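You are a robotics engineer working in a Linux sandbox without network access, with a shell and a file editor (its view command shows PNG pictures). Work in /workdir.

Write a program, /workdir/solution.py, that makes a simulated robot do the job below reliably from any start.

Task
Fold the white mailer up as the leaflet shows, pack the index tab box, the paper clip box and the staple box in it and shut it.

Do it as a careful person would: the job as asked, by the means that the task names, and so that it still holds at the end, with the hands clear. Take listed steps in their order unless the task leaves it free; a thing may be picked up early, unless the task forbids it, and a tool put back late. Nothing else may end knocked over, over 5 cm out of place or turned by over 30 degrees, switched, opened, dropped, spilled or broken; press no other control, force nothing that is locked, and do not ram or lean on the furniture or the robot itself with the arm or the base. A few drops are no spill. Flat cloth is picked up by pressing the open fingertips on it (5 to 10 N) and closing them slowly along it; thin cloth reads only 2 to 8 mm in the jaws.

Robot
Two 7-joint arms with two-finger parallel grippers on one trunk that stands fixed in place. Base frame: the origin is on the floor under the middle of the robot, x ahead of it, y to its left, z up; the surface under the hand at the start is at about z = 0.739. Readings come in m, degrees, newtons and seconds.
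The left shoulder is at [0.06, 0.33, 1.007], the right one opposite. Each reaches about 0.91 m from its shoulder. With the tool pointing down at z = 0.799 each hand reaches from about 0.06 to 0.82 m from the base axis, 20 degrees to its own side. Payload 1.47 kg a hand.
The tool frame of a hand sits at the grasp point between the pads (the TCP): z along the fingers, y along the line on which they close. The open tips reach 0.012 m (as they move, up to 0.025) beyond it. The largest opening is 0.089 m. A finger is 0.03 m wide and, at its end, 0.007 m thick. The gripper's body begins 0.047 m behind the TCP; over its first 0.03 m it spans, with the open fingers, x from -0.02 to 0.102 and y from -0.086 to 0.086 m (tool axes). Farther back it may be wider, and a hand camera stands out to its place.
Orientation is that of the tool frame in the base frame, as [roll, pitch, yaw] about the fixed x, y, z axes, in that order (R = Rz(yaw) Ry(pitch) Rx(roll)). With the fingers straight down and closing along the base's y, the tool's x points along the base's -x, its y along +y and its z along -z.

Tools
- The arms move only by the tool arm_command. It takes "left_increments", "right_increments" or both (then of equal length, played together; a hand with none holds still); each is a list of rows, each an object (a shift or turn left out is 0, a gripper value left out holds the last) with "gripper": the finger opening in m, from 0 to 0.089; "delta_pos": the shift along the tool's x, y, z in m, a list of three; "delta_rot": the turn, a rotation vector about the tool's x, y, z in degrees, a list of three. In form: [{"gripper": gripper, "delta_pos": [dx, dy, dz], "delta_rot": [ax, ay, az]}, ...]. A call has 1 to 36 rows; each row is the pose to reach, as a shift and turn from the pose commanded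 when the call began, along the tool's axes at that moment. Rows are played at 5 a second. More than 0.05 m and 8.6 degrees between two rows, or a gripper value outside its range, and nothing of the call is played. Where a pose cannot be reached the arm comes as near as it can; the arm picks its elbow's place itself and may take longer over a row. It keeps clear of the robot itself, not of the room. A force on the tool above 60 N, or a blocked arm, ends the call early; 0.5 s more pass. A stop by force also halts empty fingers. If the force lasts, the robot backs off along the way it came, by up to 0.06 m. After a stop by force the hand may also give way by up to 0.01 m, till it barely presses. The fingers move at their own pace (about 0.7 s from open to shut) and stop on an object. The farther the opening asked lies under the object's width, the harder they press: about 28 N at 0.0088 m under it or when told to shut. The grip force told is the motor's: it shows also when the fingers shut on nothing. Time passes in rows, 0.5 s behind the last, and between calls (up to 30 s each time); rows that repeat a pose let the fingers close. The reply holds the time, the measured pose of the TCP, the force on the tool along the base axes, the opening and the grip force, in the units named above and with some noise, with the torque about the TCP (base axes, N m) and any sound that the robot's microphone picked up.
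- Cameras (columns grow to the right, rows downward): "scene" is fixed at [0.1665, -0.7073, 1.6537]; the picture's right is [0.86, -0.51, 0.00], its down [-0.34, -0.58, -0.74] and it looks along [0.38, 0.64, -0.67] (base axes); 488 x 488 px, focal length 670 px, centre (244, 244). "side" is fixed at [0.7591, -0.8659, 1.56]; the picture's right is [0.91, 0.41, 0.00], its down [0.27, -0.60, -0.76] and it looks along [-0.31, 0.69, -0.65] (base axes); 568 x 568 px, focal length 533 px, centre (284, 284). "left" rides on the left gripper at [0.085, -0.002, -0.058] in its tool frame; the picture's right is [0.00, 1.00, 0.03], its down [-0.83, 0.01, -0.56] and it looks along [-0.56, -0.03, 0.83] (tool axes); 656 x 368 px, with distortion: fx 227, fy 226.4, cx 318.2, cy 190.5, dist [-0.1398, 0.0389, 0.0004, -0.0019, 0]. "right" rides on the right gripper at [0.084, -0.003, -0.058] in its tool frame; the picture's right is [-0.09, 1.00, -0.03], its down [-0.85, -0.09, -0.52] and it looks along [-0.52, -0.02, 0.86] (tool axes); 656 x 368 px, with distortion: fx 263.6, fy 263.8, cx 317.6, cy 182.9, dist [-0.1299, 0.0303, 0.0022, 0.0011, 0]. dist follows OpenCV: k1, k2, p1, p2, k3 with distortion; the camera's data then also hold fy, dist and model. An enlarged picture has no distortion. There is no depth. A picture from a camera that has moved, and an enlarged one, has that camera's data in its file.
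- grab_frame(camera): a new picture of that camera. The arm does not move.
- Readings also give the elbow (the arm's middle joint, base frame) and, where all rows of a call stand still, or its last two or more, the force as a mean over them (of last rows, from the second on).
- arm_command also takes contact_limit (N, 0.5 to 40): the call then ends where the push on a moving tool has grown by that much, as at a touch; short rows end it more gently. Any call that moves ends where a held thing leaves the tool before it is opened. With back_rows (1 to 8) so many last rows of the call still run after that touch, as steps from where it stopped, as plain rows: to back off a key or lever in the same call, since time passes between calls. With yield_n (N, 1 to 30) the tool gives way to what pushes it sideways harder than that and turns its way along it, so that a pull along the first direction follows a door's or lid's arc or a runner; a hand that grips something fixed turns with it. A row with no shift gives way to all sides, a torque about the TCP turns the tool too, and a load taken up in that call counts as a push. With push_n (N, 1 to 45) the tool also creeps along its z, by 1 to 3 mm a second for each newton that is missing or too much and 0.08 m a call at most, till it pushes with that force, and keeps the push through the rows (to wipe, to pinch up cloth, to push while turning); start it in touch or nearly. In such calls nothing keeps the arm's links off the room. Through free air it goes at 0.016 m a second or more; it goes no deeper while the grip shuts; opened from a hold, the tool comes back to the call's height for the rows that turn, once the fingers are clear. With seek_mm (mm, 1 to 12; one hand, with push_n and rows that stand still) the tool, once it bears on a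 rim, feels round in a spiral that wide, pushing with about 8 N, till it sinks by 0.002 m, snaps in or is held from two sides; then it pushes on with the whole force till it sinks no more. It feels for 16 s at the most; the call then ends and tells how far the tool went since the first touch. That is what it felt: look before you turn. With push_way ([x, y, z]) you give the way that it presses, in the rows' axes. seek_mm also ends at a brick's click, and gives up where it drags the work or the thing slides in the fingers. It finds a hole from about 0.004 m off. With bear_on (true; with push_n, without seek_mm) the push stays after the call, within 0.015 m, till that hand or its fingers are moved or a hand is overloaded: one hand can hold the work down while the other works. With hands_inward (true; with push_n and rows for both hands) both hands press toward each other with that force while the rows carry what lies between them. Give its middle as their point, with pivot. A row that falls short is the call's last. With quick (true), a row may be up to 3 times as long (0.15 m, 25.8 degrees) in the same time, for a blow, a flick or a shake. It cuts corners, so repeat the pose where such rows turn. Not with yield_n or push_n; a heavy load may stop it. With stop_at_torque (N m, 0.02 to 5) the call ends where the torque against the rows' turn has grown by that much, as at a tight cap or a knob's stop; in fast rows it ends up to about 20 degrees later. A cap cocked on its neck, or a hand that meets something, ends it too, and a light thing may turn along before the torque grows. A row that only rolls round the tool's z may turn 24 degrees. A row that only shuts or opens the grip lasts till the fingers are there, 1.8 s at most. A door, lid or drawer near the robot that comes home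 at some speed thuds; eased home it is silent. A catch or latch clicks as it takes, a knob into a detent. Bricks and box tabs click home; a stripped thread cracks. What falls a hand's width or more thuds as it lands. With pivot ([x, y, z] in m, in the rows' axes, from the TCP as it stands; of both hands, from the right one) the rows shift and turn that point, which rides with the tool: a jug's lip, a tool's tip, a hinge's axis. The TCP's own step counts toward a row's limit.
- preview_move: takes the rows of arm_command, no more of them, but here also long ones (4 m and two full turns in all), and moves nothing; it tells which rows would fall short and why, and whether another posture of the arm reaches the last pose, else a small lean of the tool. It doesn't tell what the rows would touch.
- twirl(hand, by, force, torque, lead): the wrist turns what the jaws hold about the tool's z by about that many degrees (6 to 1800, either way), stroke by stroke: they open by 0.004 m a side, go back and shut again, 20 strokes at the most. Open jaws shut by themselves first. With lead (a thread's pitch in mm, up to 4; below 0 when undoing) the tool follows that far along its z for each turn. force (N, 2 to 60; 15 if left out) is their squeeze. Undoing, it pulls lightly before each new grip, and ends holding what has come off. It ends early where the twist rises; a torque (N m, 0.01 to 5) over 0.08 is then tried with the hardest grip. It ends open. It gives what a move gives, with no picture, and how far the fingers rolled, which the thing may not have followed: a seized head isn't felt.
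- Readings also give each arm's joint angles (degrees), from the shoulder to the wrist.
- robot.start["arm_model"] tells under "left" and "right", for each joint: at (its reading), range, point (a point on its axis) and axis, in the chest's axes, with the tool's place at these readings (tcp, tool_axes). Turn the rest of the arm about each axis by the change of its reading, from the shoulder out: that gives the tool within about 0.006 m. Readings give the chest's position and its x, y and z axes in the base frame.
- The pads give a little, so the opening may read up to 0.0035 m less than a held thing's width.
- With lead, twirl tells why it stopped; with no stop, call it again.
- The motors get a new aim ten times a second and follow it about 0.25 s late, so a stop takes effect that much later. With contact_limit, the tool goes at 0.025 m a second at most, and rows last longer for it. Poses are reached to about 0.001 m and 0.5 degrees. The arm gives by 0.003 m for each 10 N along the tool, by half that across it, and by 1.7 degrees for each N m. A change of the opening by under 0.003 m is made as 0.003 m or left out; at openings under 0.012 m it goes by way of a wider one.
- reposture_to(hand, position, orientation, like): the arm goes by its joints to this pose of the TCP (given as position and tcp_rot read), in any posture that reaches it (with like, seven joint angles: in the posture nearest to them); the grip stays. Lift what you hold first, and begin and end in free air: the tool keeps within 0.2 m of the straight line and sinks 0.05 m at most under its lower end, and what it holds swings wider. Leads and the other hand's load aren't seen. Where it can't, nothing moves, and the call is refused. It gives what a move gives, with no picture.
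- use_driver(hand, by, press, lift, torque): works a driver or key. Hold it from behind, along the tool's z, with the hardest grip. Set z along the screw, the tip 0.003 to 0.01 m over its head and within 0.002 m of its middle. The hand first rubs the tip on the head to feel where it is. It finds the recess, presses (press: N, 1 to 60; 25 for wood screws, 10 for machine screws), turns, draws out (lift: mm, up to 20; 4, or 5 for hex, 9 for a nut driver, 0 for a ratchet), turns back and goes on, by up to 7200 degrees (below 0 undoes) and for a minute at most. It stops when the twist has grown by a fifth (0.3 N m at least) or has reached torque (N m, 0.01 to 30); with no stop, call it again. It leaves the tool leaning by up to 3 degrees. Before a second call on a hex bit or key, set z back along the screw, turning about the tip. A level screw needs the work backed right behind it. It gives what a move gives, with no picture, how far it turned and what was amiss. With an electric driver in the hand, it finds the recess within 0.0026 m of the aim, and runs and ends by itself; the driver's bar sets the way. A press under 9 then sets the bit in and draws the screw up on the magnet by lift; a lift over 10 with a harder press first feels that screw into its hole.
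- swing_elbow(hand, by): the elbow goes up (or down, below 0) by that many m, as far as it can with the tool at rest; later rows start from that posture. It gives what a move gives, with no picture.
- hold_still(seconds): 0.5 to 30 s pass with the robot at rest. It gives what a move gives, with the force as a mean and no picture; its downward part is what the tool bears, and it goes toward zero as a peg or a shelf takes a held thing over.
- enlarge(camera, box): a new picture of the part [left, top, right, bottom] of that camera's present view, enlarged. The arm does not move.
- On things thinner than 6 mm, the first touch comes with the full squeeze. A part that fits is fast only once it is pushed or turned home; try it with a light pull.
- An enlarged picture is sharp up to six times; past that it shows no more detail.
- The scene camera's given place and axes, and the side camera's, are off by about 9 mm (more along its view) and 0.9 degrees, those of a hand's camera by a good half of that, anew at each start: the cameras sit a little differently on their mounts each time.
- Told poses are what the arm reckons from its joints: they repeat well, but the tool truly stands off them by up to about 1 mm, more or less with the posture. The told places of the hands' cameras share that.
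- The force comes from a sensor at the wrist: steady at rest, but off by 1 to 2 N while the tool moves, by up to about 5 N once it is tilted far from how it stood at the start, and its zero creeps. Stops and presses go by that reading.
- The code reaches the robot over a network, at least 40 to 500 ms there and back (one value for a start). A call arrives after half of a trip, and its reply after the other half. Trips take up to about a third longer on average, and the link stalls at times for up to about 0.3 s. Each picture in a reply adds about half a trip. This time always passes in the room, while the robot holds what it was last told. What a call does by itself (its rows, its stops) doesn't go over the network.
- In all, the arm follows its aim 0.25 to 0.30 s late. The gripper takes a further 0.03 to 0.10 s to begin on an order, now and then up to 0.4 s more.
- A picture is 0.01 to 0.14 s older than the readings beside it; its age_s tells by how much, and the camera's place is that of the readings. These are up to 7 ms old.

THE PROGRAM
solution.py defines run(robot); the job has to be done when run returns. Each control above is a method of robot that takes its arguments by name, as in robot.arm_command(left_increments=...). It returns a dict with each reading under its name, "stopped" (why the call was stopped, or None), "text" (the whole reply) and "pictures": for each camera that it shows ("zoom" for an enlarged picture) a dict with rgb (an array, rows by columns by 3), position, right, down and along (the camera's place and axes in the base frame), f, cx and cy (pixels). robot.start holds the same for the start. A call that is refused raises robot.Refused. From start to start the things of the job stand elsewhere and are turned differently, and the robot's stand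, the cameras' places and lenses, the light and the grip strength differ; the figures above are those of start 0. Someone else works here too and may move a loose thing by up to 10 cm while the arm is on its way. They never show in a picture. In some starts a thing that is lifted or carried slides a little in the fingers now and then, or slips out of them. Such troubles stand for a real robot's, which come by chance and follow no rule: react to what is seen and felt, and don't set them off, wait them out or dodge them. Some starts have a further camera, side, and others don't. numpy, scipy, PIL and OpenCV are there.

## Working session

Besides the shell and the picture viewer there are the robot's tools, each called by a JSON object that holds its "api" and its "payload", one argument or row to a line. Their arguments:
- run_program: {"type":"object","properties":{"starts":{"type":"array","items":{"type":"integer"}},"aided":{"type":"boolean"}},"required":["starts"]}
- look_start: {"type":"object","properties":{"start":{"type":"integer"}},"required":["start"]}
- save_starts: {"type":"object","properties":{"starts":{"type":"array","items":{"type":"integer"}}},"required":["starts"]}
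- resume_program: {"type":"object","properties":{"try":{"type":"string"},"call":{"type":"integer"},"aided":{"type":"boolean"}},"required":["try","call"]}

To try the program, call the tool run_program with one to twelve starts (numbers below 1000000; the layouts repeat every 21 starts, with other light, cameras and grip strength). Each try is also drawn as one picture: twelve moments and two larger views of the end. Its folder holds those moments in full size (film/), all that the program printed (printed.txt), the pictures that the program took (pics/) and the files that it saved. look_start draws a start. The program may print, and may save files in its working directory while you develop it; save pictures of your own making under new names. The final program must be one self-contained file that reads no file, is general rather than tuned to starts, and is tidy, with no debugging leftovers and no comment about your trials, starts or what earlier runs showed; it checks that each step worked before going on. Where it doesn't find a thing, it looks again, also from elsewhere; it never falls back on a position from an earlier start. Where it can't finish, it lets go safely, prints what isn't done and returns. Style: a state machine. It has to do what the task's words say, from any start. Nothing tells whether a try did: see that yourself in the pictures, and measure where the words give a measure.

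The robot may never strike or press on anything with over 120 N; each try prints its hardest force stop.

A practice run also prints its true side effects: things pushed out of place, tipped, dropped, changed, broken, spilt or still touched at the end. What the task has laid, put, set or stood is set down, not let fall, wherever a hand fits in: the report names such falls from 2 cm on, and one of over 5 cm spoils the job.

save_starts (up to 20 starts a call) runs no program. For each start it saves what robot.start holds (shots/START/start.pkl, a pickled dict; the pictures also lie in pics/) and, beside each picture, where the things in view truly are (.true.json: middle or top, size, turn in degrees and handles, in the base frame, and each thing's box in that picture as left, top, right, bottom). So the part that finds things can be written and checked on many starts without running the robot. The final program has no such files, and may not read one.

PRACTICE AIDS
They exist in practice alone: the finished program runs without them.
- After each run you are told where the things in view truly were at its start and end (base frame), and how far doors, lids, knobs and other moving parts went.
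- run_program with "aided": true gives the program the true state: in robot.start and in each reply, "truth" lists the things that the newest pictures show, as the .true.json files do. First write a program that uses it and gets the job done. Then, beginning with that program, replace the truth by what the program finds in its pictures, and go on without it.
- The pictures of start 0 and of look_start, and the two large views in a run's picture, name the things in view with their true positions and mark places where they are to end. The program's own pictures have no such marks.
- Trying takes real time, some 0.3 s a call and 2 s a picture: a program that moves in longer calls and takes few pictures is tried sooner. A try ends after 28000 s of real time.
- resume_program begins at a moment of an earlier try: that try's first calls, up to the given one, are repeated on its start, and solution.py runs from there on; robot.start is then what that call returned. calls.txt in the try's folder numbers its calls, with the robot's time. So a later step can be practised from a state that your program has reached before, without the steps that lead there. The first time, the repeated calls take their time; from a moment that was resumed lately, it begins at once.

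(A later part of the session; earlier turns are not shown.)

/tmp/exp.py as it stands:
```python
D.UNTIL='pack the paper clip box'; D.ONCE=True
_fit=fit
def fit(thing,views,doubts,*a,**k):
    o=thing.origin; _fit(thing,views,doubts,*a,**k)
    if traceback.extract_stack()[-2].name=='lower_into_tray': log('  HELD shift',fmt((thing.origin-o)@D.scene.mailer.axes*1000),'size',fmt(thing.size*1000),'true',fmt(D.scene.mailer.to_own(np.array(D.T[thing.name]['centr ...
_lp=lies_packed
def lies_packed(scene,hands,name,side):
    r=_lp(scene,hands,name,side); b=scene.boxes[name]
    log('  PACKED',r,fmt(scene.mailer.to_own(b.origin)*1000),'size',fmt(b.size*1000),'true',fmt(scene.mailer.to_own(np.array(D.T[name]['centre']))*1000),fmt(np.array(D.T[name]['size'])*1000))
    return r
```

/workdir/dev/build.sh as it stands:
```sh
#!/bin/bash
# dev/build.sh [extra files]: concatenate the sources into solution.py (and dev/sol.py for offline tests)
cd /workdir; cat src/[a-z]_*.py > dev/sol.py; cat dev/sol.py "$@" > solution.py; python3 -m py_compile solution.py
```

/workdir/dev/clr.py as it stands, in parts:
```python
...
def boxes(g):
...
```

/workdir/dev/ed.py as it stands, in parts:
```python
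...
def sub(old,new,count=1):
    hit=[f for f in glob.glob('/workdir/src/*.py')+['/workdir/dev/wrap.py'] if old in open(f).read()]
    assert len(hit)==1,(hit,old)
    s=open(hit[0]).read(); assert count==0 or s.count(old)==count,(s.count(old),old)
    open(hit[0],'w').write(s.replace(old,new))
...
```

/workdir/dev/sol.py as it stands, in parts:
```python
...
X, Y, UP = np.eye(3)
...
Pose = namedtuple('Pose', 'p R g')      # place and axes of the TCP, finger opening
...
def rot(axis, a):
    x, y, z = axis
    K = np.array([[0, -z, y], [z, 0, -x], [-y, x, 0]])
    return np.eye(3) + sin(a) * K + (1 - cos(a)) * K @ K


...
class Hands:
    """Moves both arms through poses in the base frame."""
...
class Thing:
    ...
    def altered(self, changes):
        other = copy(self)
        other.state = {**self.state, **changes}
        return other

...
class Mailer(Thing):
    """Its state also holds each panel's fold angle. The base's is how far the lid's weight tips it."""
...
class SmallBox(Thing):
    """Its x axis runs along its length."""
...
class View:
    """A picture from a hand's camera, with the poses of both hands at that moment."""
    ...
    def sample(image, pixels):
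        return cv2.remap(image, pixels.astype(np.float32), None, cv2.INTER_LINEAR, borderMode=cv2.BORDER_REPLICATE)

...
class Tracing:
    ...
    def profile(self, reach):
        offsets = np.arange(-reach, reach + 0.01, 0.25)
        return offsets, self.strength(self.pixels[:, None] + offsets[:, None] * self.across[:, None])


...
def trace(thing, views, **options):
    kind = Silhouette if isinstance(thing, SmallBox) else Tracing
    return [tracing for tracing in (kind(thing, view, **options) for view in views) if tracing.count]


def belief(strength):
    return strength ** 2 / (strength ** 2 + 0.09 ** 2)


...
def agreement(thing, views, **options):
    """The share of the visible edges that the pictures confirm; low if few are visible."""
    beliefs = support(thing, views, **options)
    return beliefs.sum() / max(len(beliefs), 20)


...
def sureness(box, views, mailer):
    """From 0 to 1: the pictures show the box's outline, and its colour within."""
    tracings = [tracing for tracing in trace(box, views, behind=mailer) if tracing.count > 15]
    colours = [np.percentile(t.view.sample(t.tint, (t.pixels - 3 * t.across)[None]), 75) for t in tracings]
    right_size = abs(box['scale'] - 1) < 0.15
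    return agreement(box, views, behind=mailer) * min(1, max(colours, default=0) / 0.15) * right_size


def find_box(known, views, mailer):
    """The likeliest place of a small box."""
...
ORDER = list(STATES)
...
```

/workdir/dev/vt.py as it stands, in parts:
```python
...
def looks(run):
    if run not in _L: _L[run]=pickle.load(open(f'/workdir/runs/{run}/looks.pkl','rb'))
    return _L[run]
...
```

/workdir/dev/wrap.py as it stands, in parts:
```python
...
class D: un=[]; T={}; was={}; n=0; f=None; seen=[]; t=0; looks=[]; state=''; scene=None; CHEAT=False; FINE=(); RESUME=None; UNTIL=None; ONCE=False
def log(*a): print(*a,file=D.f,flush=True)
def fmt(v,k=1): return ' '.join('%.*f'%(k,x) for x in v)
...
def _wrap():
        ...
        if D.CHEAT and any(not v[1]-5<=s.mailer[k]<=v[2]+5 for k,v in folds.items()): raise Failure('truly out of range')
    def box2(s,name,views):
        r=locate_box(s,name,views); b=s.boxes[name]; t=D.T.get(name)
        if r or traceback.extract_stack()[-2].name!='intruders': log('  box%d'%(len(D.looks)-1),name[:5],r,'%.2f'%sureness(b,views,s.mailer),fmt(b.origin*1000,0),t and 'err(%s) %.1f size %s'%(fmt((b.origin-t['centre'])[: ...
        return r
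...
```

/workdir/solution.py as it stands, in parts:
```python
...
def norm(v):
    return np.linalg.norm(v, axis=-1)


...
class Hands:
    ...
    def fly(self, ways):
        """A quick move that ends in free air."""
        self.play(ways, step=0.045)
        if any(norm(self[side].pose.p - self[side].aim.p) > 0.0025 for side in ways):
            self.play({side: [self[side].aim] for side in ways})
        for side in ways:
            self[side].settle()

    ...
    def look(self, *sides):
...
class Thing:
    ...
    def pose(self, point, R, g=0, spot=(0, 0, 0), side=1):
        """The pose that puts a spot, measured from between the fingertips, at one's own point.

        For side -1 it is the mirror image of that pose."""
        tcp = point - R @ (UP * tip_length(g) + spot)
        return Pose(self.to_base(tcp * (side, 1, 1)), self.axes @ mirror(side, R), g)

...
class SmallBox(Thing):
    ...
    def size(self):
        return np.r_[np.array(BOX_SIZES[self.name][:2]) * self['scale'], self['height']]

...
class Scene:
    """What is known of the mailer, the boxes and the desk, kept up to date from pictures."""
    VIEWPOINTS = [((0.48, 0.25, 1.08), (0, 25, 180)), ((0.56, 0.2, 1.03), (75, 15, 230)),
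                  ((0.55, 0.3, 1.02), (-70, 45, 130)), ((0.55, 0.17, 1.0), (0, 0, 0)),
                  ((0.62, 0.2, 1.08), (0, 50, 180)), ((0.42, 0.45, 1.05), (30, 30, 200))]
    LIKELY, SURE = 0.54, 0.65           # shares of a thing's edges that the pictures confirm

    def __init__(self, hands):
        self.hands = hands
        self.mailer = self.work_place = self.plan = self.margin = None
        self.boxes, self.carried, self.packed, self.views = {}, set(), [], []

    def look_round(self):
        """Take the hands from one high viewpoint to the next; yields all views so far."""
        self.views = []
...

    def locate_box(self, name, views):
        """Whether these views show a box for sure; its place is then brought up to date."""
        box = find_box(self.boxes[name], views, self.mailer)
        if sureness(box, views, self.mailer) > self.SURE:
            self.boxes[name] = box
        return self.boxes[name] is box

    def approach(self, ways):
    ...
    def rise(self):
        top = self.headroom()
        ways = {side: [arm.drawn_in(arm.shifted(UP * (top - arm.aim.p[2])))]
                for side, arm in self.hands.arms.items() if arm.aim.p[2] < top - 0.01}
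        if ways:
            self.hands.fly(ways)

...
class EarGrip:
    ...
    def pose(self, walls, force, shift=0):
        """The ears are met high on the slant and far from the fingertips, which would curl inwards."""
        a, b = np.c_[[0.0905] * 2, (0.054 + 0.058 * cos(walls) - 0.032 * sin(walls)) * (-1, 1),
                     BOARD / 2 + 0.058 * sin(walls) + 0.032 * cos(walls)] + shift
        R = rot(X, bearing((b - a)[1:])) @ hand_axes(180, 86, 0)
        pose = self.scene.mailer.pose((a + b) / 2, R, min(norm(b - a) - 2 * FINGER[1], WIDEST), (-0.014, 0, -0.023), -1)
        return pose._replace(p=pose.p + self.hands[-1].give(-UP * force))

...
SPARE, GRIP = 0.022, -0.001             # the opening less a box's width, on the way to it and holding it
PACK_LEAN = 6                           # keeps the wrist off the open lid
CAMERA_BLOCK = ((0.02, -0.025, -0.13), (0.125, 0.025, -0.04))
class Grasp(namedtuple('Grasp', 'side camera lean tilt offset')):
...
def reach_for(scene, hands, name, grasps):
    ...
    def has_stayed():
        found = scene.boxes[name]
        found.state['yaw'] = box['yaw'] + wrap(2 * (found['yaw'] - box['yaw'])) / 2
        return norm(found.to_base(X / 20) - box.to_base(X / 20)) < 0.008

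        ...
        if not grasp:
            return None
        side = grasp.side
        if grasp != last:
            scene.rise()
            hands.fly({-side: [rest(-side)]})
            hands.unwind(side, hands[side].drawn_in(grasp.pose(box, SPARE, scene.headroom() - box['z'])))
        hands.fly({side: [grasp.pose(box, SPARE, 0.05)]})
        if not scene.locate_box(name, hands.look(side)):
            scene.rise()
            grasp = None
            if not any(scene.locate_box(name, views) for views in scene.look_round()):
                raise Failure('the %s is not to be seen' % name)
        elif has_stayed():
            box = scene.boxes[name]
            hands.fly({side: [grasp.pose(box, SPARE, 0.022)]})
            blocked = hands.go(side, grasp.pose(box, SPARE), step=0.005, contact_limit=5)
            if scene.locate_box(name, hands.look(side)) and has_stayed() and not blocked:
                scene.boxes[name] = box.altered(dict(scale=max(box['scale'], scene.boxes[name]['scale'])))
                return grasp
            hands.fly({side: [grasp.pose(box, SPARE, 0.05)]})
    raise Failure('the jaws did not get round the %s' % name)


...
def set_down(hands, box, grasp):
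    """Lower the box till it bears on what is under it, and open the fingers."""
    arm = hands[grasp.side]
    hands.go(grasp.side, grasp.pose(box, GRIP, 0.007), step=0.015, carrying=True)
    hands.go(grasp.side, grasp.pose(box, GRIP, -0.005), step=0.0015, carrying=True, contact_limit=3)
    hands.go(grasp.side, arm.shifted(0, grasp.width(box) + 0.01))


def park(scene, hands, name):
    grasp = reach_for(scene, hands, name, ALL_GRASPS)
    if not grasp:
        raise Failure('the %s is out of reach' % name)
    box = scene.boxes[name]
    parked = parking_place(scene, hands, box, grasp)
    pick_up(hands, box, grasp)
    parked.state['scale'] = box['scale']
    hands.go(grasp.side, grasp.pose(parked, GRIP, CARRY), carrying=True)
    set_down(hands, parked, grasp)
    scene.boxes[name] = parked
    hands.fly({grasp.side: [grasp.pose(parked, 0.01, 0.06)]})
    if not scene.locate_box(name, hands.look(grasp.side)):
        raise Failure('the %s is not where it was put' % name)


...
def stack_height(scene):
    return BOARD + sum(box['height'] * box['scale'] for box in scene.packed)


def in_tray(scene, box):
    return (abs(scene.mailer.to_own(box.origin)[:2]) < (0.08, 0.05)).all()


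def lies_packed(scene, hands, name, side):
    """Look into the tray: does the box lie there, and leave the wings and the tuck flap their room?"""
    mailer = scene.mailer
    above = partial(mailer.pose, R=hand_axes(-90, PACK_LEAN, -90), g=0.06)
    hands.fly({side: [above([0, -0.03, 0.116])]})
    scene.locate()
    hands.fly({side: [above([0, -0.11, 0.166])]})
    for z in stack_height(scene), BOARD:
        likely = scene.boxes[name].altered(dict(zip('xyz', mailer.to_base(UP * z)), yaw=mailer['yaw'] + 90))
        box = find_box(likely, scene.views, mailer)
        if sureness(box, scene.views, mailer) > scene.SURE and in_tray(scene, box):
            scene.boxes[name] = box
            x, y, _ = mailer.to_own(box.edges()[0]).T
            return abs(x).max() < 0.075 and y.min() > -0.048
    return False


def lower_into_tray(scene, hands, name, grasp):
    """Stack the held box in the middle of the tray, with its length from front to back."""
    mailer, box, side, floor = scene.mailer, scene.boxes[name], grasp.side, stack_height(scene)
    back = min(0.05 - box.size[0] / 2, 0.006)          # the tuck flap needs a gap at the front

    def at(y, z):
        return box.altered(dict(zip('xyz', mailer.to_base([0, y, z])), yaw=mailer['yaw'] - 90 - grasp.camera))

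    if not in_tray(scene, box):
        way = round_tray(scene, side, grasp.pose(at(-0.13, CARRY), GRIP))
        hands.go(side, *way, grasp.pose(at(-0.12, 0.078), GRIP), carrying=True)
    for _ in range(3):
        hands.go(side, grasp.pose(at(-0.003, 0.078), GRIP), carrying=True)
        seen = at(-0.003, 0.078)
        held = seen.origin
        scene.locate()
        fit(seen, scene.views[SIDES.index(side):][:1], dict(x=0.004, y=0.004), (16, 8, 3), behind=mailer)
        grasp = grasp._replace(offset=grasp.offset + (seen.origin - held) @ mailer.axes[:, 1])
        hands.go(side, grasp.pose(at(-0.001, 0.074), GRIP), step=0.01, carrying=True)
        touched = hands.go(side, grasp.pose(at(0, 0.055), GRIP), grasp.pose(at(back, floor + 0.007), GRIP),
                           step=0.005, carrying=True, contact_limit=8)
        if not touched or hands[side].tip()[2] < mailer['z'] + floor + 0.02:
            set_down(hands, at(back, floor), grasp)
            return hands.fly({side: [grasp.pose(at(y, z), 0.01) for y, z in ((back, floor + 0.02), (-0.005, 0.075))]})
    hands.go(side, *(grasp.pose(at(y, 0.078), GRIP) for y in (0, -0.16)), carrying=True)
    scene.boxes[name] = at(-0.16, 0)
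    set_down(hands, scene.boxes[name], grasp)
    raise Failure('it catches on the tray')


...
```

```bash
cd /workdir && cat > /tmp/t2.py <<'E'
from sol import *
import pickle
L=pickle.load(open('/workdir/runs/122_start323/looks.pkl','rb'))
out=[]
for i in (52,53):
    l=L[i]; p,e,h=l['views'][0]; p=dict(p); p['rgb']=cv2.imdecode(p['rgb'],1); v=View(p,e,[Pose(*x) for x in h])
    m=Mailer(0,0,0,0).altered(l['prior']); b=find_box(SmallBox('index tab box',0,0,0,0).altered(l['boxes']['index tab box']),[v],m)
    t=trace(b,[v],behind=m)[0]; bel=belief(t.profile(1)[1].max(axis=1))
    print(i,'agree %.2f sure %.2f'%(agreement(b,[v],behind=m),sureness(b,[v],m)),'colour',np.percentile(v.sample(t.tint,(t.pixels-3*t.across)[None]),75))
    for d in (0.012,0.03,0.06): print('   displaced',d,[round(sureness(b.altered(dict(x=b['x']+d*c,y=b['y']+d*s)),[v],m),2) for c,s in((1,0),(0,1),(-1,0),(0,-1))])
    im=cv2.resize(p['rgb'][...,::-1].copy(),None,fx=1.2,fy=1.2)
    for q,w in zip(t.pixels,bel): cv2.circle(im,tuple(np.int32(q*1.2)),2,(0,int(255*w),int(255*(1-w))),-1)
    out.append(im)
cv2.imwrite('/tmp/o.png',np.hstack(out))
E
dev/py /tmp/t2.py
```

```text
52 agree 0.87 sure 0.87 colour 0.6028264
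   displaced 0.012 [np.float64(0.24), np.float64(0.48), np.float64(0.24), np.float64(0.49)]
   displaced 0.03 [np.float64(0.15), np.float64(0.31), np.float64(0.15), np.float64(0.3)]
   displaced 0.06 [np.float64(0.0), np.float64(0.12), np.float64(0.01), np.float64(0.03)]
53 agree 0.64 sure 0.64 colour 0.5588324
   displaced 0.012 [np.float64(0.19), np.float64(0.27), np.float64(0.21), np.float64(0.31)]
   displaced 0.03 [np.float64(0.12), np.float64(0.1), np.float64(0.12), np.float64(0.06)]
   displaced 0.06 [np.float64(0.01), np.float64(0.18), np.float64(0.01), np.float64(0.05)]
```

View /tmp/o.png

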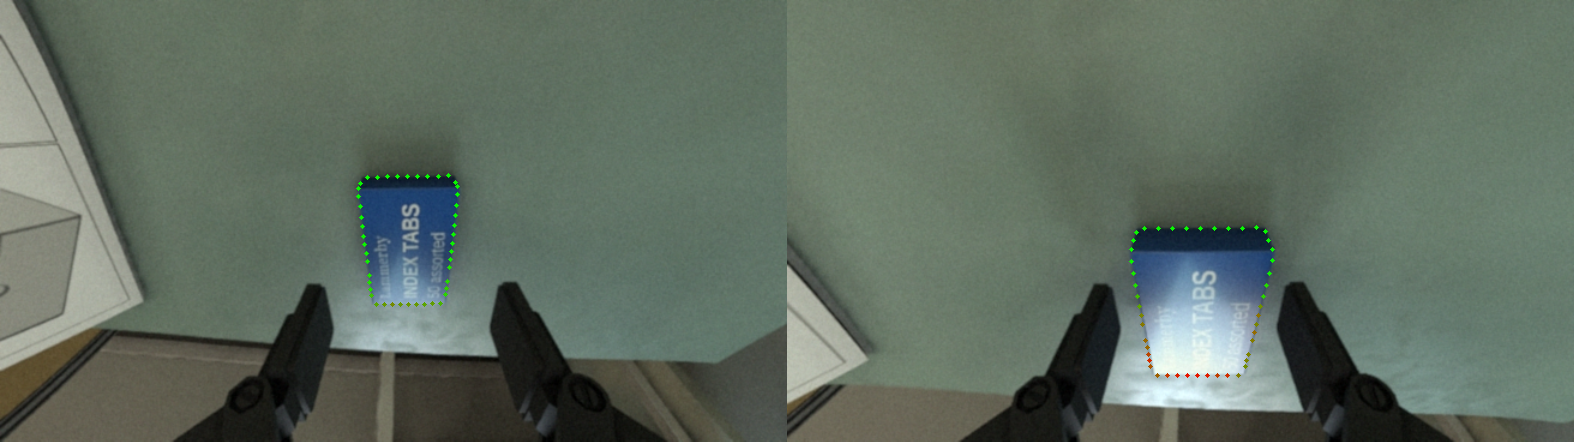

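```bash
cd /workdir && grep -n "locate_box" src/*.py && cat dev/ed.py && cat > /tmp/e1.py <<'E'
from ed import *
sub('''    LIKELY, SURE = 0.54, 0.65           # shares of a thing's edges that the pictures confirm
''','''    PARTLY, LIKELY, SURE = 0.45, 0.54, 0.65     # shares of a thing's edges that the pictures confirm
''')
sub('''    def locate_box(self, name, views):
        """Whether these views show a box for sure; its place is then brought up to date."""
        box = find_box(self.boxes[name], views, self.mailer)
        if sureness(box, views, self.mailer) > self.SURE:
            self.boxes[name] = box
        return self.boxes[name] is box
''','''    def locate_box(self, name, views, if_unmoved=SURE):
        """Whether these views show a box for sure; its place is then brought up to date."""
        box = find_box(self.boxes[name], views, self.mailer)
        unmoved = norm(box.origin - self.boxes[name].origin) < 0.008
        if sureness(box, views, self.mailer) > (if_unmoved if unmoved else self.SURE):
            self.boxes[name] = box
        return self.boxes[name] is box

    def sees_box(self, name, side):
        """Locate a box from close by, where glare may blot out a part of it."""
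        return self.locate_box(name, self.hands.look(side), self.PARTLY)
''')
sub('''        if not scene.locate_box(name, hands.look(side)):
            scene.rise()''','''        if not scene.sees_box(name, side):
            scene.rise()''')
sub('''            if scene.locate_box(name, hands.look(side)) and has_stayed() and not blocked:
''','''            hidden = in_tray(scene, box)
            if (hidden or scene.sees_box(name, side) and has_stayed()) and not blocked:
''')
sub('''    if not scene.locate_box(name, hands.look(grasp.side)):
''','''    if not scene.sees_box(name, grasp.side):
''')
sub('''y.min() > -0.048''','''y.min() > -0.047''')
sub('''    """Stack the held box in the middle of the tray, with its length from front to back."""
    mailer, box, side, floor = scene.mailer, scene.boxes[name], grasp.side, stack_height(scene)
    back = min(0.05 - box.size[0] / 2, 0.006)          # the tuck flap needs a gap at the front
''','''    """Stack the held box in the tray, with its length from front to back."""
    mailer, box, side, floor = scene.mailer, scene.boxes[name], grasp.side, stack_height(scene)
''')
sub('''grasp.pose(at(back, floor + 0.007), GRIP),''','''grasp.pose(at(0.001, floor + 0.007), GRIP),''')
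sub('''            set_down(hands, at(back, floor), grasp)
            return hands.fly({side: [grasp.pose(at(y, z), 0.01) for y, z in ((back, floor + 0.02), (-0.005, 0.075))]})
''','''            set_down(hands, at(BACK, floor), grasp)
            return hands.fly({side: [grasp.pose(at(y, z), 0.01) for y, z in ((BACK, floor + 0.02), (-0.005, 0.075))]})
''')
sub('''PACK_LEAN = 6 ''','''BACK = 0.009                            # slides a long box up to the back wall: the tuck flap needs a gap in front
PACK_LEAN = 6 ''')
E
dev/py /tmp/e1.py && sed -i 's/def box2(s,name,views):/def box2(s,name,views,*a):/; s/r=locate_box(s,name,views);/r=locate_box(s,name,views,*a);/' dev/wrap.py && diff -r src bak/src_121 | grep -c '^[<>]'
cp /tmp/exp.py /tmp/exp0.py
cat >> /tmp/exp.py <<'E'
D.RESUME=('122_start327','pack the index tab box'); D.UNTIL=None; D.ONCE=False
_lp2=lies_packed; D.lie={'index tab box':2,'paper clip box':0,'staple box':2}
def lies_packed(scene,hands,name,side):
    r=_lp2(scene,hands,name,side); D.lie[name]-=1
    return r and D.lie[name]<0
E
dev/build.sh dev/wrap.py /tmp/exp.py
```

```text
src/e_scene.py:78:    def locate_box(self, name, views):
src/f_fold.py:47:        if scene.locate_box(name, views) and scene.plan.read(zone, scene.boxes[name].outline()).min() < 0.005:
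src/g_pack.py:100:        if not scene.locate_box(name, hands.look(side)):
src/g_pack.py:103:            if not any(scene.locate_box(name, views) for views in scene.look_round()):
src/g_pack.py:109:            if scene.locate_box(name, hands.look(side)) and has_stayed() and not blocked:
src/g_pack.py:149:    if not scene.locate_box(name, hands.look(grasp.side)):
import glob
def sub(old,new,count=1):
    hit=[f for f in glob.glob('/workdir/src/*.py')+['/workdir/dev/wrap.py'] if old in open(f).read()]
    assert len(hit)==1,(hit,old)
    s=open(hit[0]).read(); assert count==0 or s.count(old)==count,(s.count(old),old)
    open(hit[0],'w').write(s.replace(old,new))
def between(a,b,new):
    """Replace from the start of a up to the start of b (None: end of file)."""
    hit=[f for f in glob.glob('/workdir/src/*.py') if a in open(f).read()]
    assert len(hit)==1,(hit,a)
    s=open(hit[0]).read(); assert s.count(a)==1,a; i=s.index(a); j=s.index(b,i+1) if b else len(s)
    open(hit[0],'w').write(s[:i]+new+s[j:])
30
```

```bash
cd /workdir && sed -n '427,431p' runs/122_start327/calls.txt
```

```text
427 638.6 s arm_command
428 638.8 s grab_frame
429 639.0 s grab_frame
430 644.2 s arm_command
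431 646.1 s arm_command
```

{"api": "resume_program", "payload": {
  "try": "122_start327",
  "call": 429,
  "aided": true
}}

```text
start 327: the program ran to its end; ended at 1030 s after 266 calls; force stops 0; side effects: none; picture: runs/123_start327/film.png
truly, at the start (base frame, m): white mailer middle [0.513, 0.039, 0.737], turned -90.0 degrees; index tab box middle [0.878, -0.277, 0.743], turned -166.0 degrees; white mailer inside top [0.517, 0.039, 0.739], turned -90.0 degrees; paper clip box middle [0.651, -0.209, 0.744], turned 108.0 degrees; staple box middle [0.388, 0.296, 0.744], turned -135.0 degrees; white mailer left front ear middle [0.428, 0.153, 0.737], turned to -0.0 degrees (shut 90.0, open 0.0); white mailer left wall top middle [0.513, 0.201, 0.737], turned to 0.0 degrees (shut 90.0, open 0.0); white mailer left inner wall middle [0.513, 0.236, 0.737], turned to 0.0 degrees (shut 90.0, open 0.0); white mailer left outer wall middle [0.513, 0.165, 0.737], turned to -0.0 degrees (shut 90.0, open 0.0); white mailer right inner wall middle [0.513, -0.158, 0.737], turned to 0.0 degrees (shut 90.0, open 0.0); white mailer right wall top middle [0.513, -0.123, 0.737], turned to 0.0 degrees (shut 90.0, open 0.0); white mailer front wall middle [0.427, 0.039, 0.737], turned to 0.0 degrees (shut 90.0, open 0.0); white mailer right outer wall middle [0.513, -0.087, 0.737], turned to -0.0 degrees (shut 90.0, open 0.0); white mailer right front ear middle [0.428, -0.075, 0.737], turned to -0.0 degrees (shut 90.0, open 0.0); white mailer left back ear middle [0.598, 0.152, 0.737], turned to 0.0 degrees (shut 90.0, open 0.0); white mailer right back ear middle [0.598, -0.075, 0.737], turned to 0.0 degrees (shut 90.0, open 0.0)
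truly, at the end (base frame, m): white mailer middle [0.422, -0.002, 0.737], turned 90.0 degrees; index tab box middle [0.422, -0.002, 0.746], turned 180.0 degrees; white mailer inside top [0.418, -0.002, 0.739], turned 90.0 degrees; paper clip box middle [0.418, -0.002, 0.762], turned 0.0 degrees; staple box middle [0.414, -0.002, 0.779], turned 180.0 degrees; white mailer left wall top middle [0.422, -0.092, 0.802], turned to 93.2 degrees (shut 90.0, open 0.0); white mailer right wall top middle [0.422, 0.088, 0.802], turned to 92.8 degrees (shut 90.0, open 0.0); white mailer right front ear middle [0.453, 0.088, 0.769], turned to 89.5 degrees (shut 90.0, open 0.0); white mailer left front ear middle [0.452, -0.092, 0.769], turned to 89.5 degrees (shut 90.0, open 0.0); white mailer left outer wall middle [0.422, -0.096, 0.77], turned to 89.6 degrees (shut 90.0, open 0.0); white mailer right outer wall middle [0.422, 0.091, 0.77], turned to 89.6 degrees (shut 90.0, open 0.0); white mailer left inner wall middle [0.422, -0.089, 0.77], turned to 86.2 degrees (shut 90.0, open 0.0); white mailer left lid wing middle [0.421, -0.085, 0.776], turned to 89.0 degrees (shut 90.0, open 0.0); white mailer right inner wall middle [0.422, 0.084, 0.77], turned to 86.6 degrees (shut 90.0, open 0.0); white mailer right lid wing middle [0.421, 0.08, 0.776], turned to 89.1 degrees (shut 90.0, open 0.0); white mailer left back ear middle [0.392, -0.092, 0.768], turned to 89.5 degrees (shut 90.0, open 0.0)
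truly, parts that move: white mailer left front ear turns from 90 (shut) to 0 (open) degrees: -0 at the start, -15.7 to 172 on the way, 89.5 at the end; white mailer left wall top turns from 90 (shut) to 0 (open) degrees: 0 at the start, 0 to 99.2 on the way, 93.2 at the end; white mailer left inner wall turns from 90 (shut) to 0 (open) degrees: 0 at the start, 0 to 108.1 on the way, 86.2 at the end; white mailer left outer wall turns from 90 (shut) to 0 (open) degrees: -0 at the start, -0.1 to 90.5 on the way, 89.6 at the end; white mailer right inner wall turns from 90 (shut) to 0 (open) degrees: 0 at the start, 0 to 108.5 on the way, 86.6 at the end; white mailer right wall top turns from 90 (shut) to 0 (open) degrees: 0 at the start, 0 to 98.9 on the way, 92.8 at the end; white mailer front wall turns from 90 (shut) to 0 (open) degrees: 0 at the start, 0 to 143.7 on the way, 89.2 at the end; white mailer right outer wall turns from 90 (shut) to 0 (open) degrees: -0 at the start, -0.1 to 90.5 on the way, 89.6 at the end
Could not pack the index tab box: it is not seen in its place.
Could not pack the staple box: it is not seen in its place.
The mailer is folded, packed and shut.
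```

```bash
cd /workdir; grep -E "==|PACKED|HELD|FAIL|ind\(|lower_into|set_down|x=" runs/123_start327/log.txt | cut -c1-210
```

```text
== pack the index tab box call 429 t=639
#430 t=640 rise L(212.3 -71.1 261.9) F(1 -1 1) R(-208.6 -71.0 263.3) F(0 -1 0)  | x=449 yaw=90 r-=93 r+=93 fe-=90 fe+=90 o-=90 o+=90 i-=86 i+=87 be-=90 ind(699 -359 743 y-172 t0) pap(560 -439 744 y84 t0) sta(38
#451 t=671 pick_up R(-356.6 -263.4 40.3) F(1 -0 0) o53.6/2  | ind(699 -359 778 y-172 t0)
#452 t=675 lower_into_tray R(-0.2 -130.1 82.4) F(1 -1 0) o53.6/2  | ind(565 -1 820 y-180 t0)
#453 t=676 lower_into_tray R(-0.7 -13.3 82.7) F(1 -1 0) o53.6/2  | ind(449 -2 821 y-180 t0)
  HELD shift -0.2 1.7 0.0 size 97.0 53.9 16.0 true -1.0 0.7 85.2 97.0 54.0 15.0
#456 t=678 lower_into_tray R(-0.4 -13.7 79.5) F(1 -1 0) o53.6/2  | ind(450 -1 817 y-180 t0)
#457 t=682 lower_into_tray R(-0.7 -11.8 15.2) F(1 -1 0) o53.6/2  | ind(448 -1 753 y-180 t0)
#458 t=682 set_down R(-0.6 -3.7 14.8) F(1 -1 0) o53.6/1  | x=443 ind(440 -1 753 y-180 t0)
#459 t=685 set_down R(-0.2 -3.7 7.5) F(1 -1 1) o53.6/2 stopped in row 8 (right hand): TOUCH | ind(439 -1 746 y-180 t0)
#460 t=686 set_down R(-0.1 -3.8 10.6) F(1 -1 1) o63.1  |
#461 t=687 lower_into_tray R(-0.8 -18.1 83.0) F(1 -0 0) o63.1  |
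  PACKED True -0.2 2.2 3.0 size 94.9 52.7 16.0 true 0.1 4.8 10.2 97.0 54.0 15.0
!! FAILURE pack the index tab box : it is not seen in its place
== pack the index tab box call 475 t=707
  PACKED True -0.2 1.8 3.0 size 95.5 53.0 16.0 true -1.0 4.0 10.2 97.0 54.0 15.0
#505 t=752 pick_up R(-1.3 -9.8 43.5) F(0 -0 0) o53.6/3  | ind(439 -1 781 y-180 t0)
#506 t=753 lower_into_tray R(0.3 -14.3 84.1) F(1 -1 -0) o53.6/2  | ind(444 1 821 y-180 t0)
  HELD shift -0.1 1.5 0.0 size 96.8 53.8 16.0 true 2.0 0.4 85.2 97.0 54.0 15.0
#509 t=755 lower_into_tray R(-0.2 -13.9 79.7) F(0 -1 0) o53.6/2  | ind(444 0 817 y-180 t0)
#510 t=758 lower_into_tray R(0.0 -12.0 15.4) F(1 -1 0) o53.6/2  | ind(442 -1 753 y-180 t0)
#511 t=759 set_down R(0.3 -4.4 16.1) F(1 -1 0) o53.6/3  | x=438 ind(434 0 753 y-180 t0)
#512 t=761 set_down R(0.2 -4.7 9.0) F(1 -1 0) o53.6/3 stopped in row 7 (right hand): TOUCH | ind(434 0 746 y-180 t0)
#513 t=762 set_down R(0.1 -4.9 11.1) F(1 -1 1) o64.3  |
#514 t=763 lower_into_tray R(-0.9 -17.8 82.9) F(1 -1 0) o64.0  |
  PACKED True 0.2 1.4 3.0 size 94.9 52.7 16.0 true 1.0 3.8 10.2 97.0 54.0 15.0
== pack the paper clip box call 518 t=767
#542 t=808 lower_into_tray R(0.6 -131.1 84.5) F(0 -1 0) o48.0/2  | pap(556 1 823 y1 t0)
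#543 t=809 lower_into_tray R(-0.1 -14.4 84.9) F(0 -1 0) o48.0/2  | pap(439 -1 823 y0 t0)
  HELD shift -0.6 2.2 0.0 size 73.5 48.3 17.0 true 0.2 -1.0 88.2 73.0 48.0 17.0
#546 t=811 lower_into_tray R(0.1 -14.3 80.5) F(0 -1 1) o48.0/3  | pap(439 -1 819 y0 t1)
#547 t=813 lower_into_tray R(-0.1 -13.0 33.7) F(1 -1 0) o48.0/3  | pap(438 -1 772 y0 t0)
#548 t=814 set_down R(-0.3 -4.4 34.3) F(1 -1 1) o48.0/2  | pap(429 -1 773 y0 t0)
#549 t=817 set_down R(0.8 -4.6 24.1) F(0 -1 2) o48.0/2 stopped in row 9 (right hand): TOUCH | pap(430 0 762 y0 t0)
#550 t=818 set_down R(0.8 -4.7 25.6) F(1 -1 0) o57.6  |
#551 t=819 lower_into_tray R(-0.2 -19.3 82.8) F(1 -1 1) o57.6  |
  PACKED True 0.3 5.3 19.9 size 71.8 47.2 17.0 true 1.1 7.6 26.2 73.0 48.0 17.0
== pack the staple box call 555 t=822
#579 t=861 lower_into_tray L(-0.2 -131.8 84.7) F(0 0 -1) o39.6/1  | sta(557 -1 822 y-180 t0)
#580 t=863 lower_into_tray L(-0.3 -14.9 84.5) F(0 -0 -1) o39.6/1  | sta(440 -2 822 y-180 t0)
  HELD shift 0.2 0.0 0.0 size 69.7 40.1 16.0 true -2.2 -2.3 86.2 69.0 40.0 16.0
#583 t=864 lower_into_tray L(-0.4 -13.5 80.6) F(-0 -0 -1) o39.6/2  | sta(439 -1 818 y-179 t0)
#584 t=866 lower_into_tray L(-0.2 -11.1 50.6) F(-0 -0 -1) o39.6/2  | sta(436 -1 788 y-179 t0)
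#585 t=868 set_down L(-0.6 -2.8 50.4) F(0 0 -1) o39.6/2  | sta(428 -1 788 y-179 t0)
#586 t=870 set_down L(-0.6 -3.0 40.2) F(-0 0 -1) o39.6/2 stopped in row 9 (left hand): TOUCH | sta(428 -1 779 y-179 t0)
#587 t=871 set_down L(-0.6 -3.1 41.5) F(-0 0 -0) o50.4  |
#588 t=872 lower_into_tray L(0.8 -16.8 83.1) F(-0 -0 -1) o50.4  |
  PACKED True -0.3 6.7 37.3 size 68.2 39.3 16.0 true -0.6 9.4 43.2 69.0 40.0 16.0
!! FAILURE pack the staple box : it is not seen in its place
== pack the staple box call 602 t=894
  PACKED True -0.5 6.8 37.3 size 67.9 39.1 16.0 true -0.8 9.0 43.2 69.0 40.0 16.0
#633 t=940 lower_into_tray R(0.3 -14.4 83.8) F(1 -1 -0) o39.6/2  | sta(437 1 820 y-179 t0)
  HELD shift 0.1 0.0 0.0 size 69.2 39.8 16.0 true 2.4 0.8 84.2 69.0 40.0 16.0
#636 t=942 lower_into_tray R(0.1 -12.3 79.9) F(1 -1 0) o39.6/2  | sta(436 -1 816 y-179 t0)
#637 t=944 lower_into_tray R(0.5 -10.6 50.0) F(1 -0 -0) o39.6/2  | sta(434 0 786 y-179 t0)
#638 t=945 set_down R(0.3 -2.2 49.8) F(1 -0 0) o39.6/2  | sta(426 -1 786 y-179 t0)
#639 t=947 set_down R(0.3 -2.4 42.9) F(1 -0 1) o39.6/2 stopped in row 8 (right hand): TOUCH | sta(426 -1 779 y-179 t0)
#640 t=948 set_down R(0.3 -2.5 44.1) F(0 -1 0) o49.2  |
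#641 t=949 lower_into_tray R(-0.3 -16.8 82.1) F(1 -0 -0) o49.2  |
  PACKED True -0.0 8.9 37.3 size 67.6 38.9 16.0 true 1.1 11.9 43.2 69.0 40.0 16.0
== fold the wings call 645 t=952
#656 t=970 fold_wings L(118.7 57.1 132.2) F(1 -0 -0) o2.9/25 R(-118.9 57.2 132.9) F(-0 -1 0) o2.9/25  | x=436 pap(428 0 763 y1 t0) sta(424 0 779 y-179 t0)
#657 t=973 fold_wings L(78.4 22.2 133.8) F(1 -0 -1) o2.9/25 R(-78.4 21.1 134.3) F(-0 -1 0) o3.2/25  | w-=97 w+=97 ind(432 -1 747 y-180 t0)
#658 t=975 fold_wings L(78.7 -16.6 91.8) F(-1 -1 -0) o2.9/25 R(-78.0 -16.5 91.0) F(-0 -1 0) o2.9/25  | x=433 lid=41 sta(423 -1 780 y180 t1)
== fold the tuck flap call 658 t=975
#663 t=984 fold_tuck R(-57.4 -37.8 169.0) F(1 -2 1) o3.2/25  | ind(430 -3 747 y179 t1) pap(426 -2 763 y-1 t1) sta(422 -3 780 y179 t1)
#666 t=993 fold_tuck L(10.2 -8.4 140.1) F(0 1 3) o84.8  | lid=40 ind(432 -2 747 y180 t0)
#667 t=996 fold_tuck L(9.6 -14.1 120.8) F(0 -0 1) o70.8 R(-57.0 -43.1 126.1) F(-1 -1 2) o3.2/25  | x=429 tuck=80 ind(429 -2 748 y180 t1) sta(421 -2 781 y180 t1)
#669 t=998 fold_tuck R(-57.4 -42.9 125.9) F(-0 -1 1) o13.9  | x=427 tuck=72 lid=42 ind(426 -3 746 y180 t0) pap(422 -3 762 y0 t0) sta(418 -3 779 y180 t0)
#671 t=1000 fold_tuck R(-117.8 -14.7 102.2) F(0 -1 0) o13.9  | x=424 tuck=67 lid=44 ind(424 -2 746 y180 t0) pap(419 -2 762 y0 t0) sta(415 -3 779 y-180 t0)
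== tuck the flap in call 671 t=1000
#679 t=1007 hold_wall R(-89.1 -13.0 68.3) F(1 -0 23)  | x=422 ind(422 -2 746 y180 t0)
== press the lid home call 687 t=1016
== END
== time 1029 real 376 cpu 27
```

```bash
cd /workdir && sed -n '644,646p' runs/123_start327/calls.txt; cat > /tmp/rel.py <<'E'
_take=Hands.take
def take2(s,r):
    _take(s,r); m=D.T.get('white mailer'); b=D.T.get('index tab box')
    if m and b and D.state in ORDER[-4:]:
        log('     rel',fmt((np.array(b['centre'])-m['centre'])@rot(UP,m['yaw'])*1000),'tray',fmt(np.array(m['centre'])*1000),'tilt',m.get('tilt'),b.get('tilt'),'fresh' if 'index tab box' in D.seen and 'white mailer' in D.seen else 'STALE')
    return r
Hands.take=take2
E
cat > /tmp/exp.py <<'E'
D.RESUME=('123_start327','fold the wings'); D.ONCE=True
E
dev/build.sh dev/wrap.py /tmp/rel.py /tmp/exp.py
```

```text
644 950.4 s grab_frame
645 951.9 s arm_command
646 954.1 s arm_command
```

{"api": "resume_program", "payload": {
  "try": "123_start327",
  "call": 645,
  "aided": true
}}

```text
start 327: the program ran to its end; ended at 1031 s after 50 calls; force stops 0; side effects: none; picture: runs/124_start327/film.png
truly, at the start (base frame, m): white mailer middle [0.513, 0.039, 0.737], turned -90.0 degrees; index tab box middle [0.878, -0.277, 0.743], turned -166.0 degrees; white mailer inside top [0.517, 0.039, 0.739], turned -90.0 degrees; paper clip box middle [0.651, -0.209, 0.744], turned 108.0 degrees; staple box middle [0.388, 0.296, 0.744], turned -135.0 degrees; white mailer left front ear middle [0.428, 0.153, 0.737], turned to -0.0 degrees (shut 90.0, open 0.0); white mailer left wall top middle [0.513, 0.201, 0.737], turned to 0.0 degrees (shut 90.0, open 0.0); white mailer left inner wall middle [0.513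, 0.236, 0.737], turned to 0.0 degrees (shut 90.0, open 0.0); white mailer left outer wall middle [0.513, 0.165, 0.737], turned to -0.0 degrees (shut 90.0, open 0.0); white mailer right inner wall middle [0.513, -0.158, 0.737], turned to 0.0 degrees (shut 90.0, open 0.0); white mailer right wall top middle [0.513, -0.123, 0.737], turned to 0.0 degrees (shut 90.0, open 0.0); white mailer front wall middle [0.427, 0.039, 0.737], turned to 0.0 degrees (shut 90.0, open 0.0); white mailer right outer wall middle [0.513, -0.087, 0.737], turned to -0.0 degrees (shut 90.0, open 0.0); white mailer right front ear middle [0.428, -0.075, 0.737], turned to -0.0 degrees (shut 90.0, open 0.0); white mailer left back ear middle [0.598, 0.152, 0.737], turned to 0.0 degrees (shut 90.0, open 0.0); white mailer right back ear middle [0.598, -0.075, 0.737], turned to 0.0 degrees (shut 90.0, open 0.0)
truly, at the end (base frame, m): white mailer middle [0.423, -0.004, 0.737], turned 90.0 degrees; index tab box middle [0.423, -0.004, 0.746], turned 180.0 degrees; white mailer inside top [0.419, -0.004, 0.739], turned 90.0 degrees; paper clip box middle [0.419, -0.004, 0.762], turned 0.0 degrees; staple box middle [0.414, -0.004, 0.779], turned 180.0 degrees; white mailer left wall top middle [0.424, -0.094, 0.802], turned to 93.2 degrees (shut 90.0, open 0.0); white mailer right wall top middle [0.423, 0.086, 0.802], turned to 92.8 degrees (shut 90.0, open 0.0); white mailer left outer wall middle [0.424, -0.097, 0.77], turned to 89.6 degrees (shut 90.0, open 0.0); white mailer right outer wall middle [0.423, 0.09, 0.77], turned to 89.6 degrees (shut 90.0, open 0.0); white mailer left inner wall middle [0.424, -0.09, 0.77], turned to 86.2 degrees (shut 90.0, open 0.0); white mailer left lid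 wing middle [0.422, -0.086, 0.776], turned to 89.0 degrees (shut 90.0, open 0.0); white mailer right inner wall middle [0.423, 0.082, 0.77], turned to 86.6 degrees (shut 90.0, open 0.0); white mailer right lid wing middle [0.421, 0.078, 0.776], turned to 89.1 degrees (shut 90.0, open 0.0); white mailer lid middle [0.423, -0.004, 0.8], turned to 91.4 degrees (shut 90.0, open 0.0); white mailer front wall middle [0.478, -0.004, 0.77], turned to 89.2 degrees (shut 90.0, open 0.0); white mailer tuck flap middle [0.475, -0.004, 0.769], turned to 88.2 degrees (shut 90.0, open 0.0)
truly, parts that move: white mailer left front ear turns from 90 (shut) to 0 (open) degrees: -0 at the start, -0 to -0 on the way, -0 at the end; white mailer left wall top turns from 90 (shut) to 0 (open) degrees: 0 at the start, 0 to 93.2 on the way, 93.2 at the end; white mailer left inner wall turns from 90 (shut) to 0 (open) degrees: 0 at the start, 0 to 86.2 on the way, 86.2 at the end; white mailer left outer wall turns from 90 (shut) to 0 (open) degrees: -0 at the start, -0 to 89.6 on the way, 89.6 at the end; white mailer right inner wall turns from 90 (shut) to 0 (open) degrees: 0 at the start, 0 to 86.6 on the way, 86.6 at the end; white mailer right wall top turns from 90 (shut) to 0 (open) degrees: 0 at the start, 0 to 92.8 on the way, 92.8 at the end; white mailer front wall turns from 90 (shut) to 0 (open) degrees: 0 at the start, 0 to 89.5 on the way, 89.2 at the end; white mailer right outer wall turns from 90 (shut) to 0 (open) degrees: -0 at the start, -0 to 89.6 on the way, 89.6 at the end
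The mailer is folded, packed and shut.
```

```bash
cd /workdir && cut -c1-170 runs/124_start327/log.txt | sed -E 's/ (ind|pap|sta)\([^)]*\)?//g' | awk '/rel/{ if($0==last) next; last=$0 } {print}' | sed -n '8,75p'
```

```text
#651 t=961 unwind R(-259.1 -80.0 256.6) F(1 -0 0)  |
#652 t=963 approach L(210.5 -69.8 120.8) F(1 -1 1) R(-209.7 -70.0 119.5) F(0 -0 1)  |
  look0 0.82 err(-0.9 -1.4 0.2) 
#655 t=968 fold_wings L(118.9 58.9 177.0) F(0 -0 -0) o40.0 R(-119.0 58.3 177.8) F(1 -0 0) o40.0  |
#656 t=970 fold_wings L(118.2 57.3 132.5) F(0 -0 -0) o2.9/25 R(-118.3 57.6 132.2) F(0 -0 1) o2.9/25  | x=436
     rel -0.0 3.0 9.0 tray 436.0 0.0 737.0 tilt 0 0 fresh
#657 t=973 fold_wings L(78.3 21.8 133.5) F(1 -0 -1) o2.9/25 R(-78.1 21.7 133.3) F(-0 -1 0) o2.9/25  | y=-2 w+=96 w-=97
     rel -0.0 4.0 9.0 tray 436.0 -2.0 737.0 tilt 0 0 fresh
#658 t=975 fold_wings L(78.6 -16.1 92.3) F(0 -2 -0) o2.9/24 R(-78.2 -16.1 90.6) F(-1 -1 1) o2.9/25  | x=433 lid=41
     rel -0.0 1.0 9.0 tray 433.0 -1.0 738.0 tilt 1 1 fresh
== fold the tuck flap call 658 t=975
#659 t=977 off_wing R(-160.4 -42.1 121.8) F(1 -1 1) o16.1  | w-=88 back=91
     rel -0.0 1.0 9.0 tray 433.0 -2.0 738.0 tilt 0 0 fresh
#660 t=982 fold_tuck R(-100.4 -37.1 168.5) F(-0 -1 1) o49.9  |
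     rel -0.0 1.0 9.0 tray 433.0 -2.0 737.0 tilt 0 0 fresh
  look1 0.80 err(0.8 -0.8 1.7) w-=99/88
#663 t=984 fold_tuck R(-57.2 -37.4 168.7) F(1 -2 1) o3.2/25  | y=-4
     rel -0.0 2.0 9.0 tray 432.0 -4.0 738.0 tilt 1 1 fresh
#664 t=986 off_wing L(161.0 -42.0 121.7) F(-1 -2 -3) o16.1  | y=-2 tuck=2 lid=40 w+=88
     rel -0.0 2.0 9.0 tray 433.0 -2.0 738.0 tilt 0 0 fresh
#665 t=991 fold_tuck L(9.9 2.4 151.5) F(0 0 2) o84.8  |
     rel -0.0 1.0 9.0 tray 433.0 -2.0 738.0 tilt 0 0 fresh
#666 t=992 fold_tuck L(10.7 -8.6 140.8) F(0 0 2) o84.8  |
#667 t=996 fold_tuck L(10.4 -14.1 120.5) F(-0 1 2) o71.2 R(-57.3 -43.3 126.2) F(0 -1 1) o3.2/25  | x=428 tuck=78
     rel -0.0 1.0 9.0 tray 428.0 -3.0 739.0 tilt 2 2 fresh
#668 t=997 fold_tuck L(10.7 -16.4 116.8) F(1 1 3) o71.2/1  | y=-4
     rel 0.0 0.0 9.0 tray 429.0 -4.0 739.0 tilt 1 1 fresh
#669 t=998 fold_tuck R(-57.6 -43.2 125.6) F(-1 -1 1) o13.9  | tuck=72 lid=42
     rel -1.0 1.0 9.0 tray 427.0 -4.0 737.0 tilt 0 0 fresh
#670 t=999 fold_tuck R(-99.6 -43.4 125.9) F(-0 -1 1) o13.9  | x=426
     rel 0.0 0.0 9.0 tray 426.0 -4.0 737.0 tilt 0 0 fresh
#671 t=1001 fold_tuck R(-117.5 -14.8 102.0) F(0 -1 0) o13.9  | tuck=70
     rel -0.0 1.0 9.0 tray 425.0 -4.0 737.0 tilt 0 0 fresh
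== tuck the flap in call 671 t=1001
#672 t=1002 approach R(-93.2 -14.8 85.4) F(-0 -1 0)  | x=424
     rel 1.0 0.0 9.0 tray 424.0 -5.0 737.0 tilt 0 0 fresh
  look2 0.78 err(-0.3 0.8 -0.1) 
#675 t=1005 approach R(-94.0 -15.2 85.5) F(-1 -1 0)  | lid=44
     rel 0.0 0.0 9.0 tray 424.0 -5.0 737.0 tilt 0 0 fresh
  look3 0.78 err(-0.1 0.8 -0.0) 
#678 t=1007 hold_wall R(-88.5 -14.8 74.2) F(-1 -1 1)  | tuck=68
     rel -0.0 1.0 9.0 tray 424.0 -4.0 737.0 tilt 0 0 fresh
#679 t=1008 hold_wall R(-89.4 -13.6 68.6) F(0 -1 23)  |
     rel 0.0 0.0 9.0 tray 423.0 -4.0 737.0 tilt 0 0 fresh
#680 t=1010 tuck_in L(10.7 -13.3 99.8) F(2 -3 2) o54.4/2  | tuck=111 lid=50
  look4 0.80 err(-0.6 0.5 0.1) 
#683 t=1014 tuck_in L(9.7 -23.6 79.7) F(0 0 4) o51.6/6  | tuck=109 lid=66 fe+=90
#684 t=1015 tuck_in L(9.7 -34.9 60.4) F(1 2 2) o70.8/2  | tuck=96 lid=82
#685 t=1016 tuck_in L(10.3 -36.6 151.0) F(-1 -1 -2) o70.1  |
  look5 0.89 err(1.0 -0.0 -0.4) 
== press the lid home call 687 t=1016
#688 t=1021 press_lid L(0.8 -22.7 97.1) F(0 -0 -0)  |
#689 t=1023 press_lid L(0.6 -30.1 66.9) F(0 -0 1)  | tuck=90 lid=89
#690 t=1024 press_lid L(0.4 -29.9 63.4) F(2 2 11)  | tuck=88 lid=91
#691 t=1026 press_lid L(50.6 -29.9 117.9) F(-0 -0 -0)  |
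#692 t=1027 lift_off R(-89.0 -13.3 98.2) F(0 -1 0)  |
#693 t=1030 press_lid L(210.9 -70.4 119.7) F(1 -1 1) R(-209.8 -70.0 120.6) F(1 -1 0)  |
  look6 0.84 err(0.2 -0.9 0.1) 
  check lid=91/91
== END
== time 1030 real 112 cpu 8
```

```bash
cd /workdir; cat > /tmp/exp.py <<'E'
D.RESUME=('123_start327','fold the wings'); D.ONCE=True; D.UNTIL='fold the tuck flap'
_play=Hands.play
def play2(s,ways,*a,**k):
    if len(ways)==2 and len(ways[1])==8:
        for i in range(8): _play(s,{side:ways[side][i:i+1] for side in ways},*a,**k)
        return False
    return _play(s,ways,*a,**k)
Hands.play=play2
E
dev/build.sh dev/wrap.py /tmp/rel.py /tmp/exp.py
```

```text
(no output)
```

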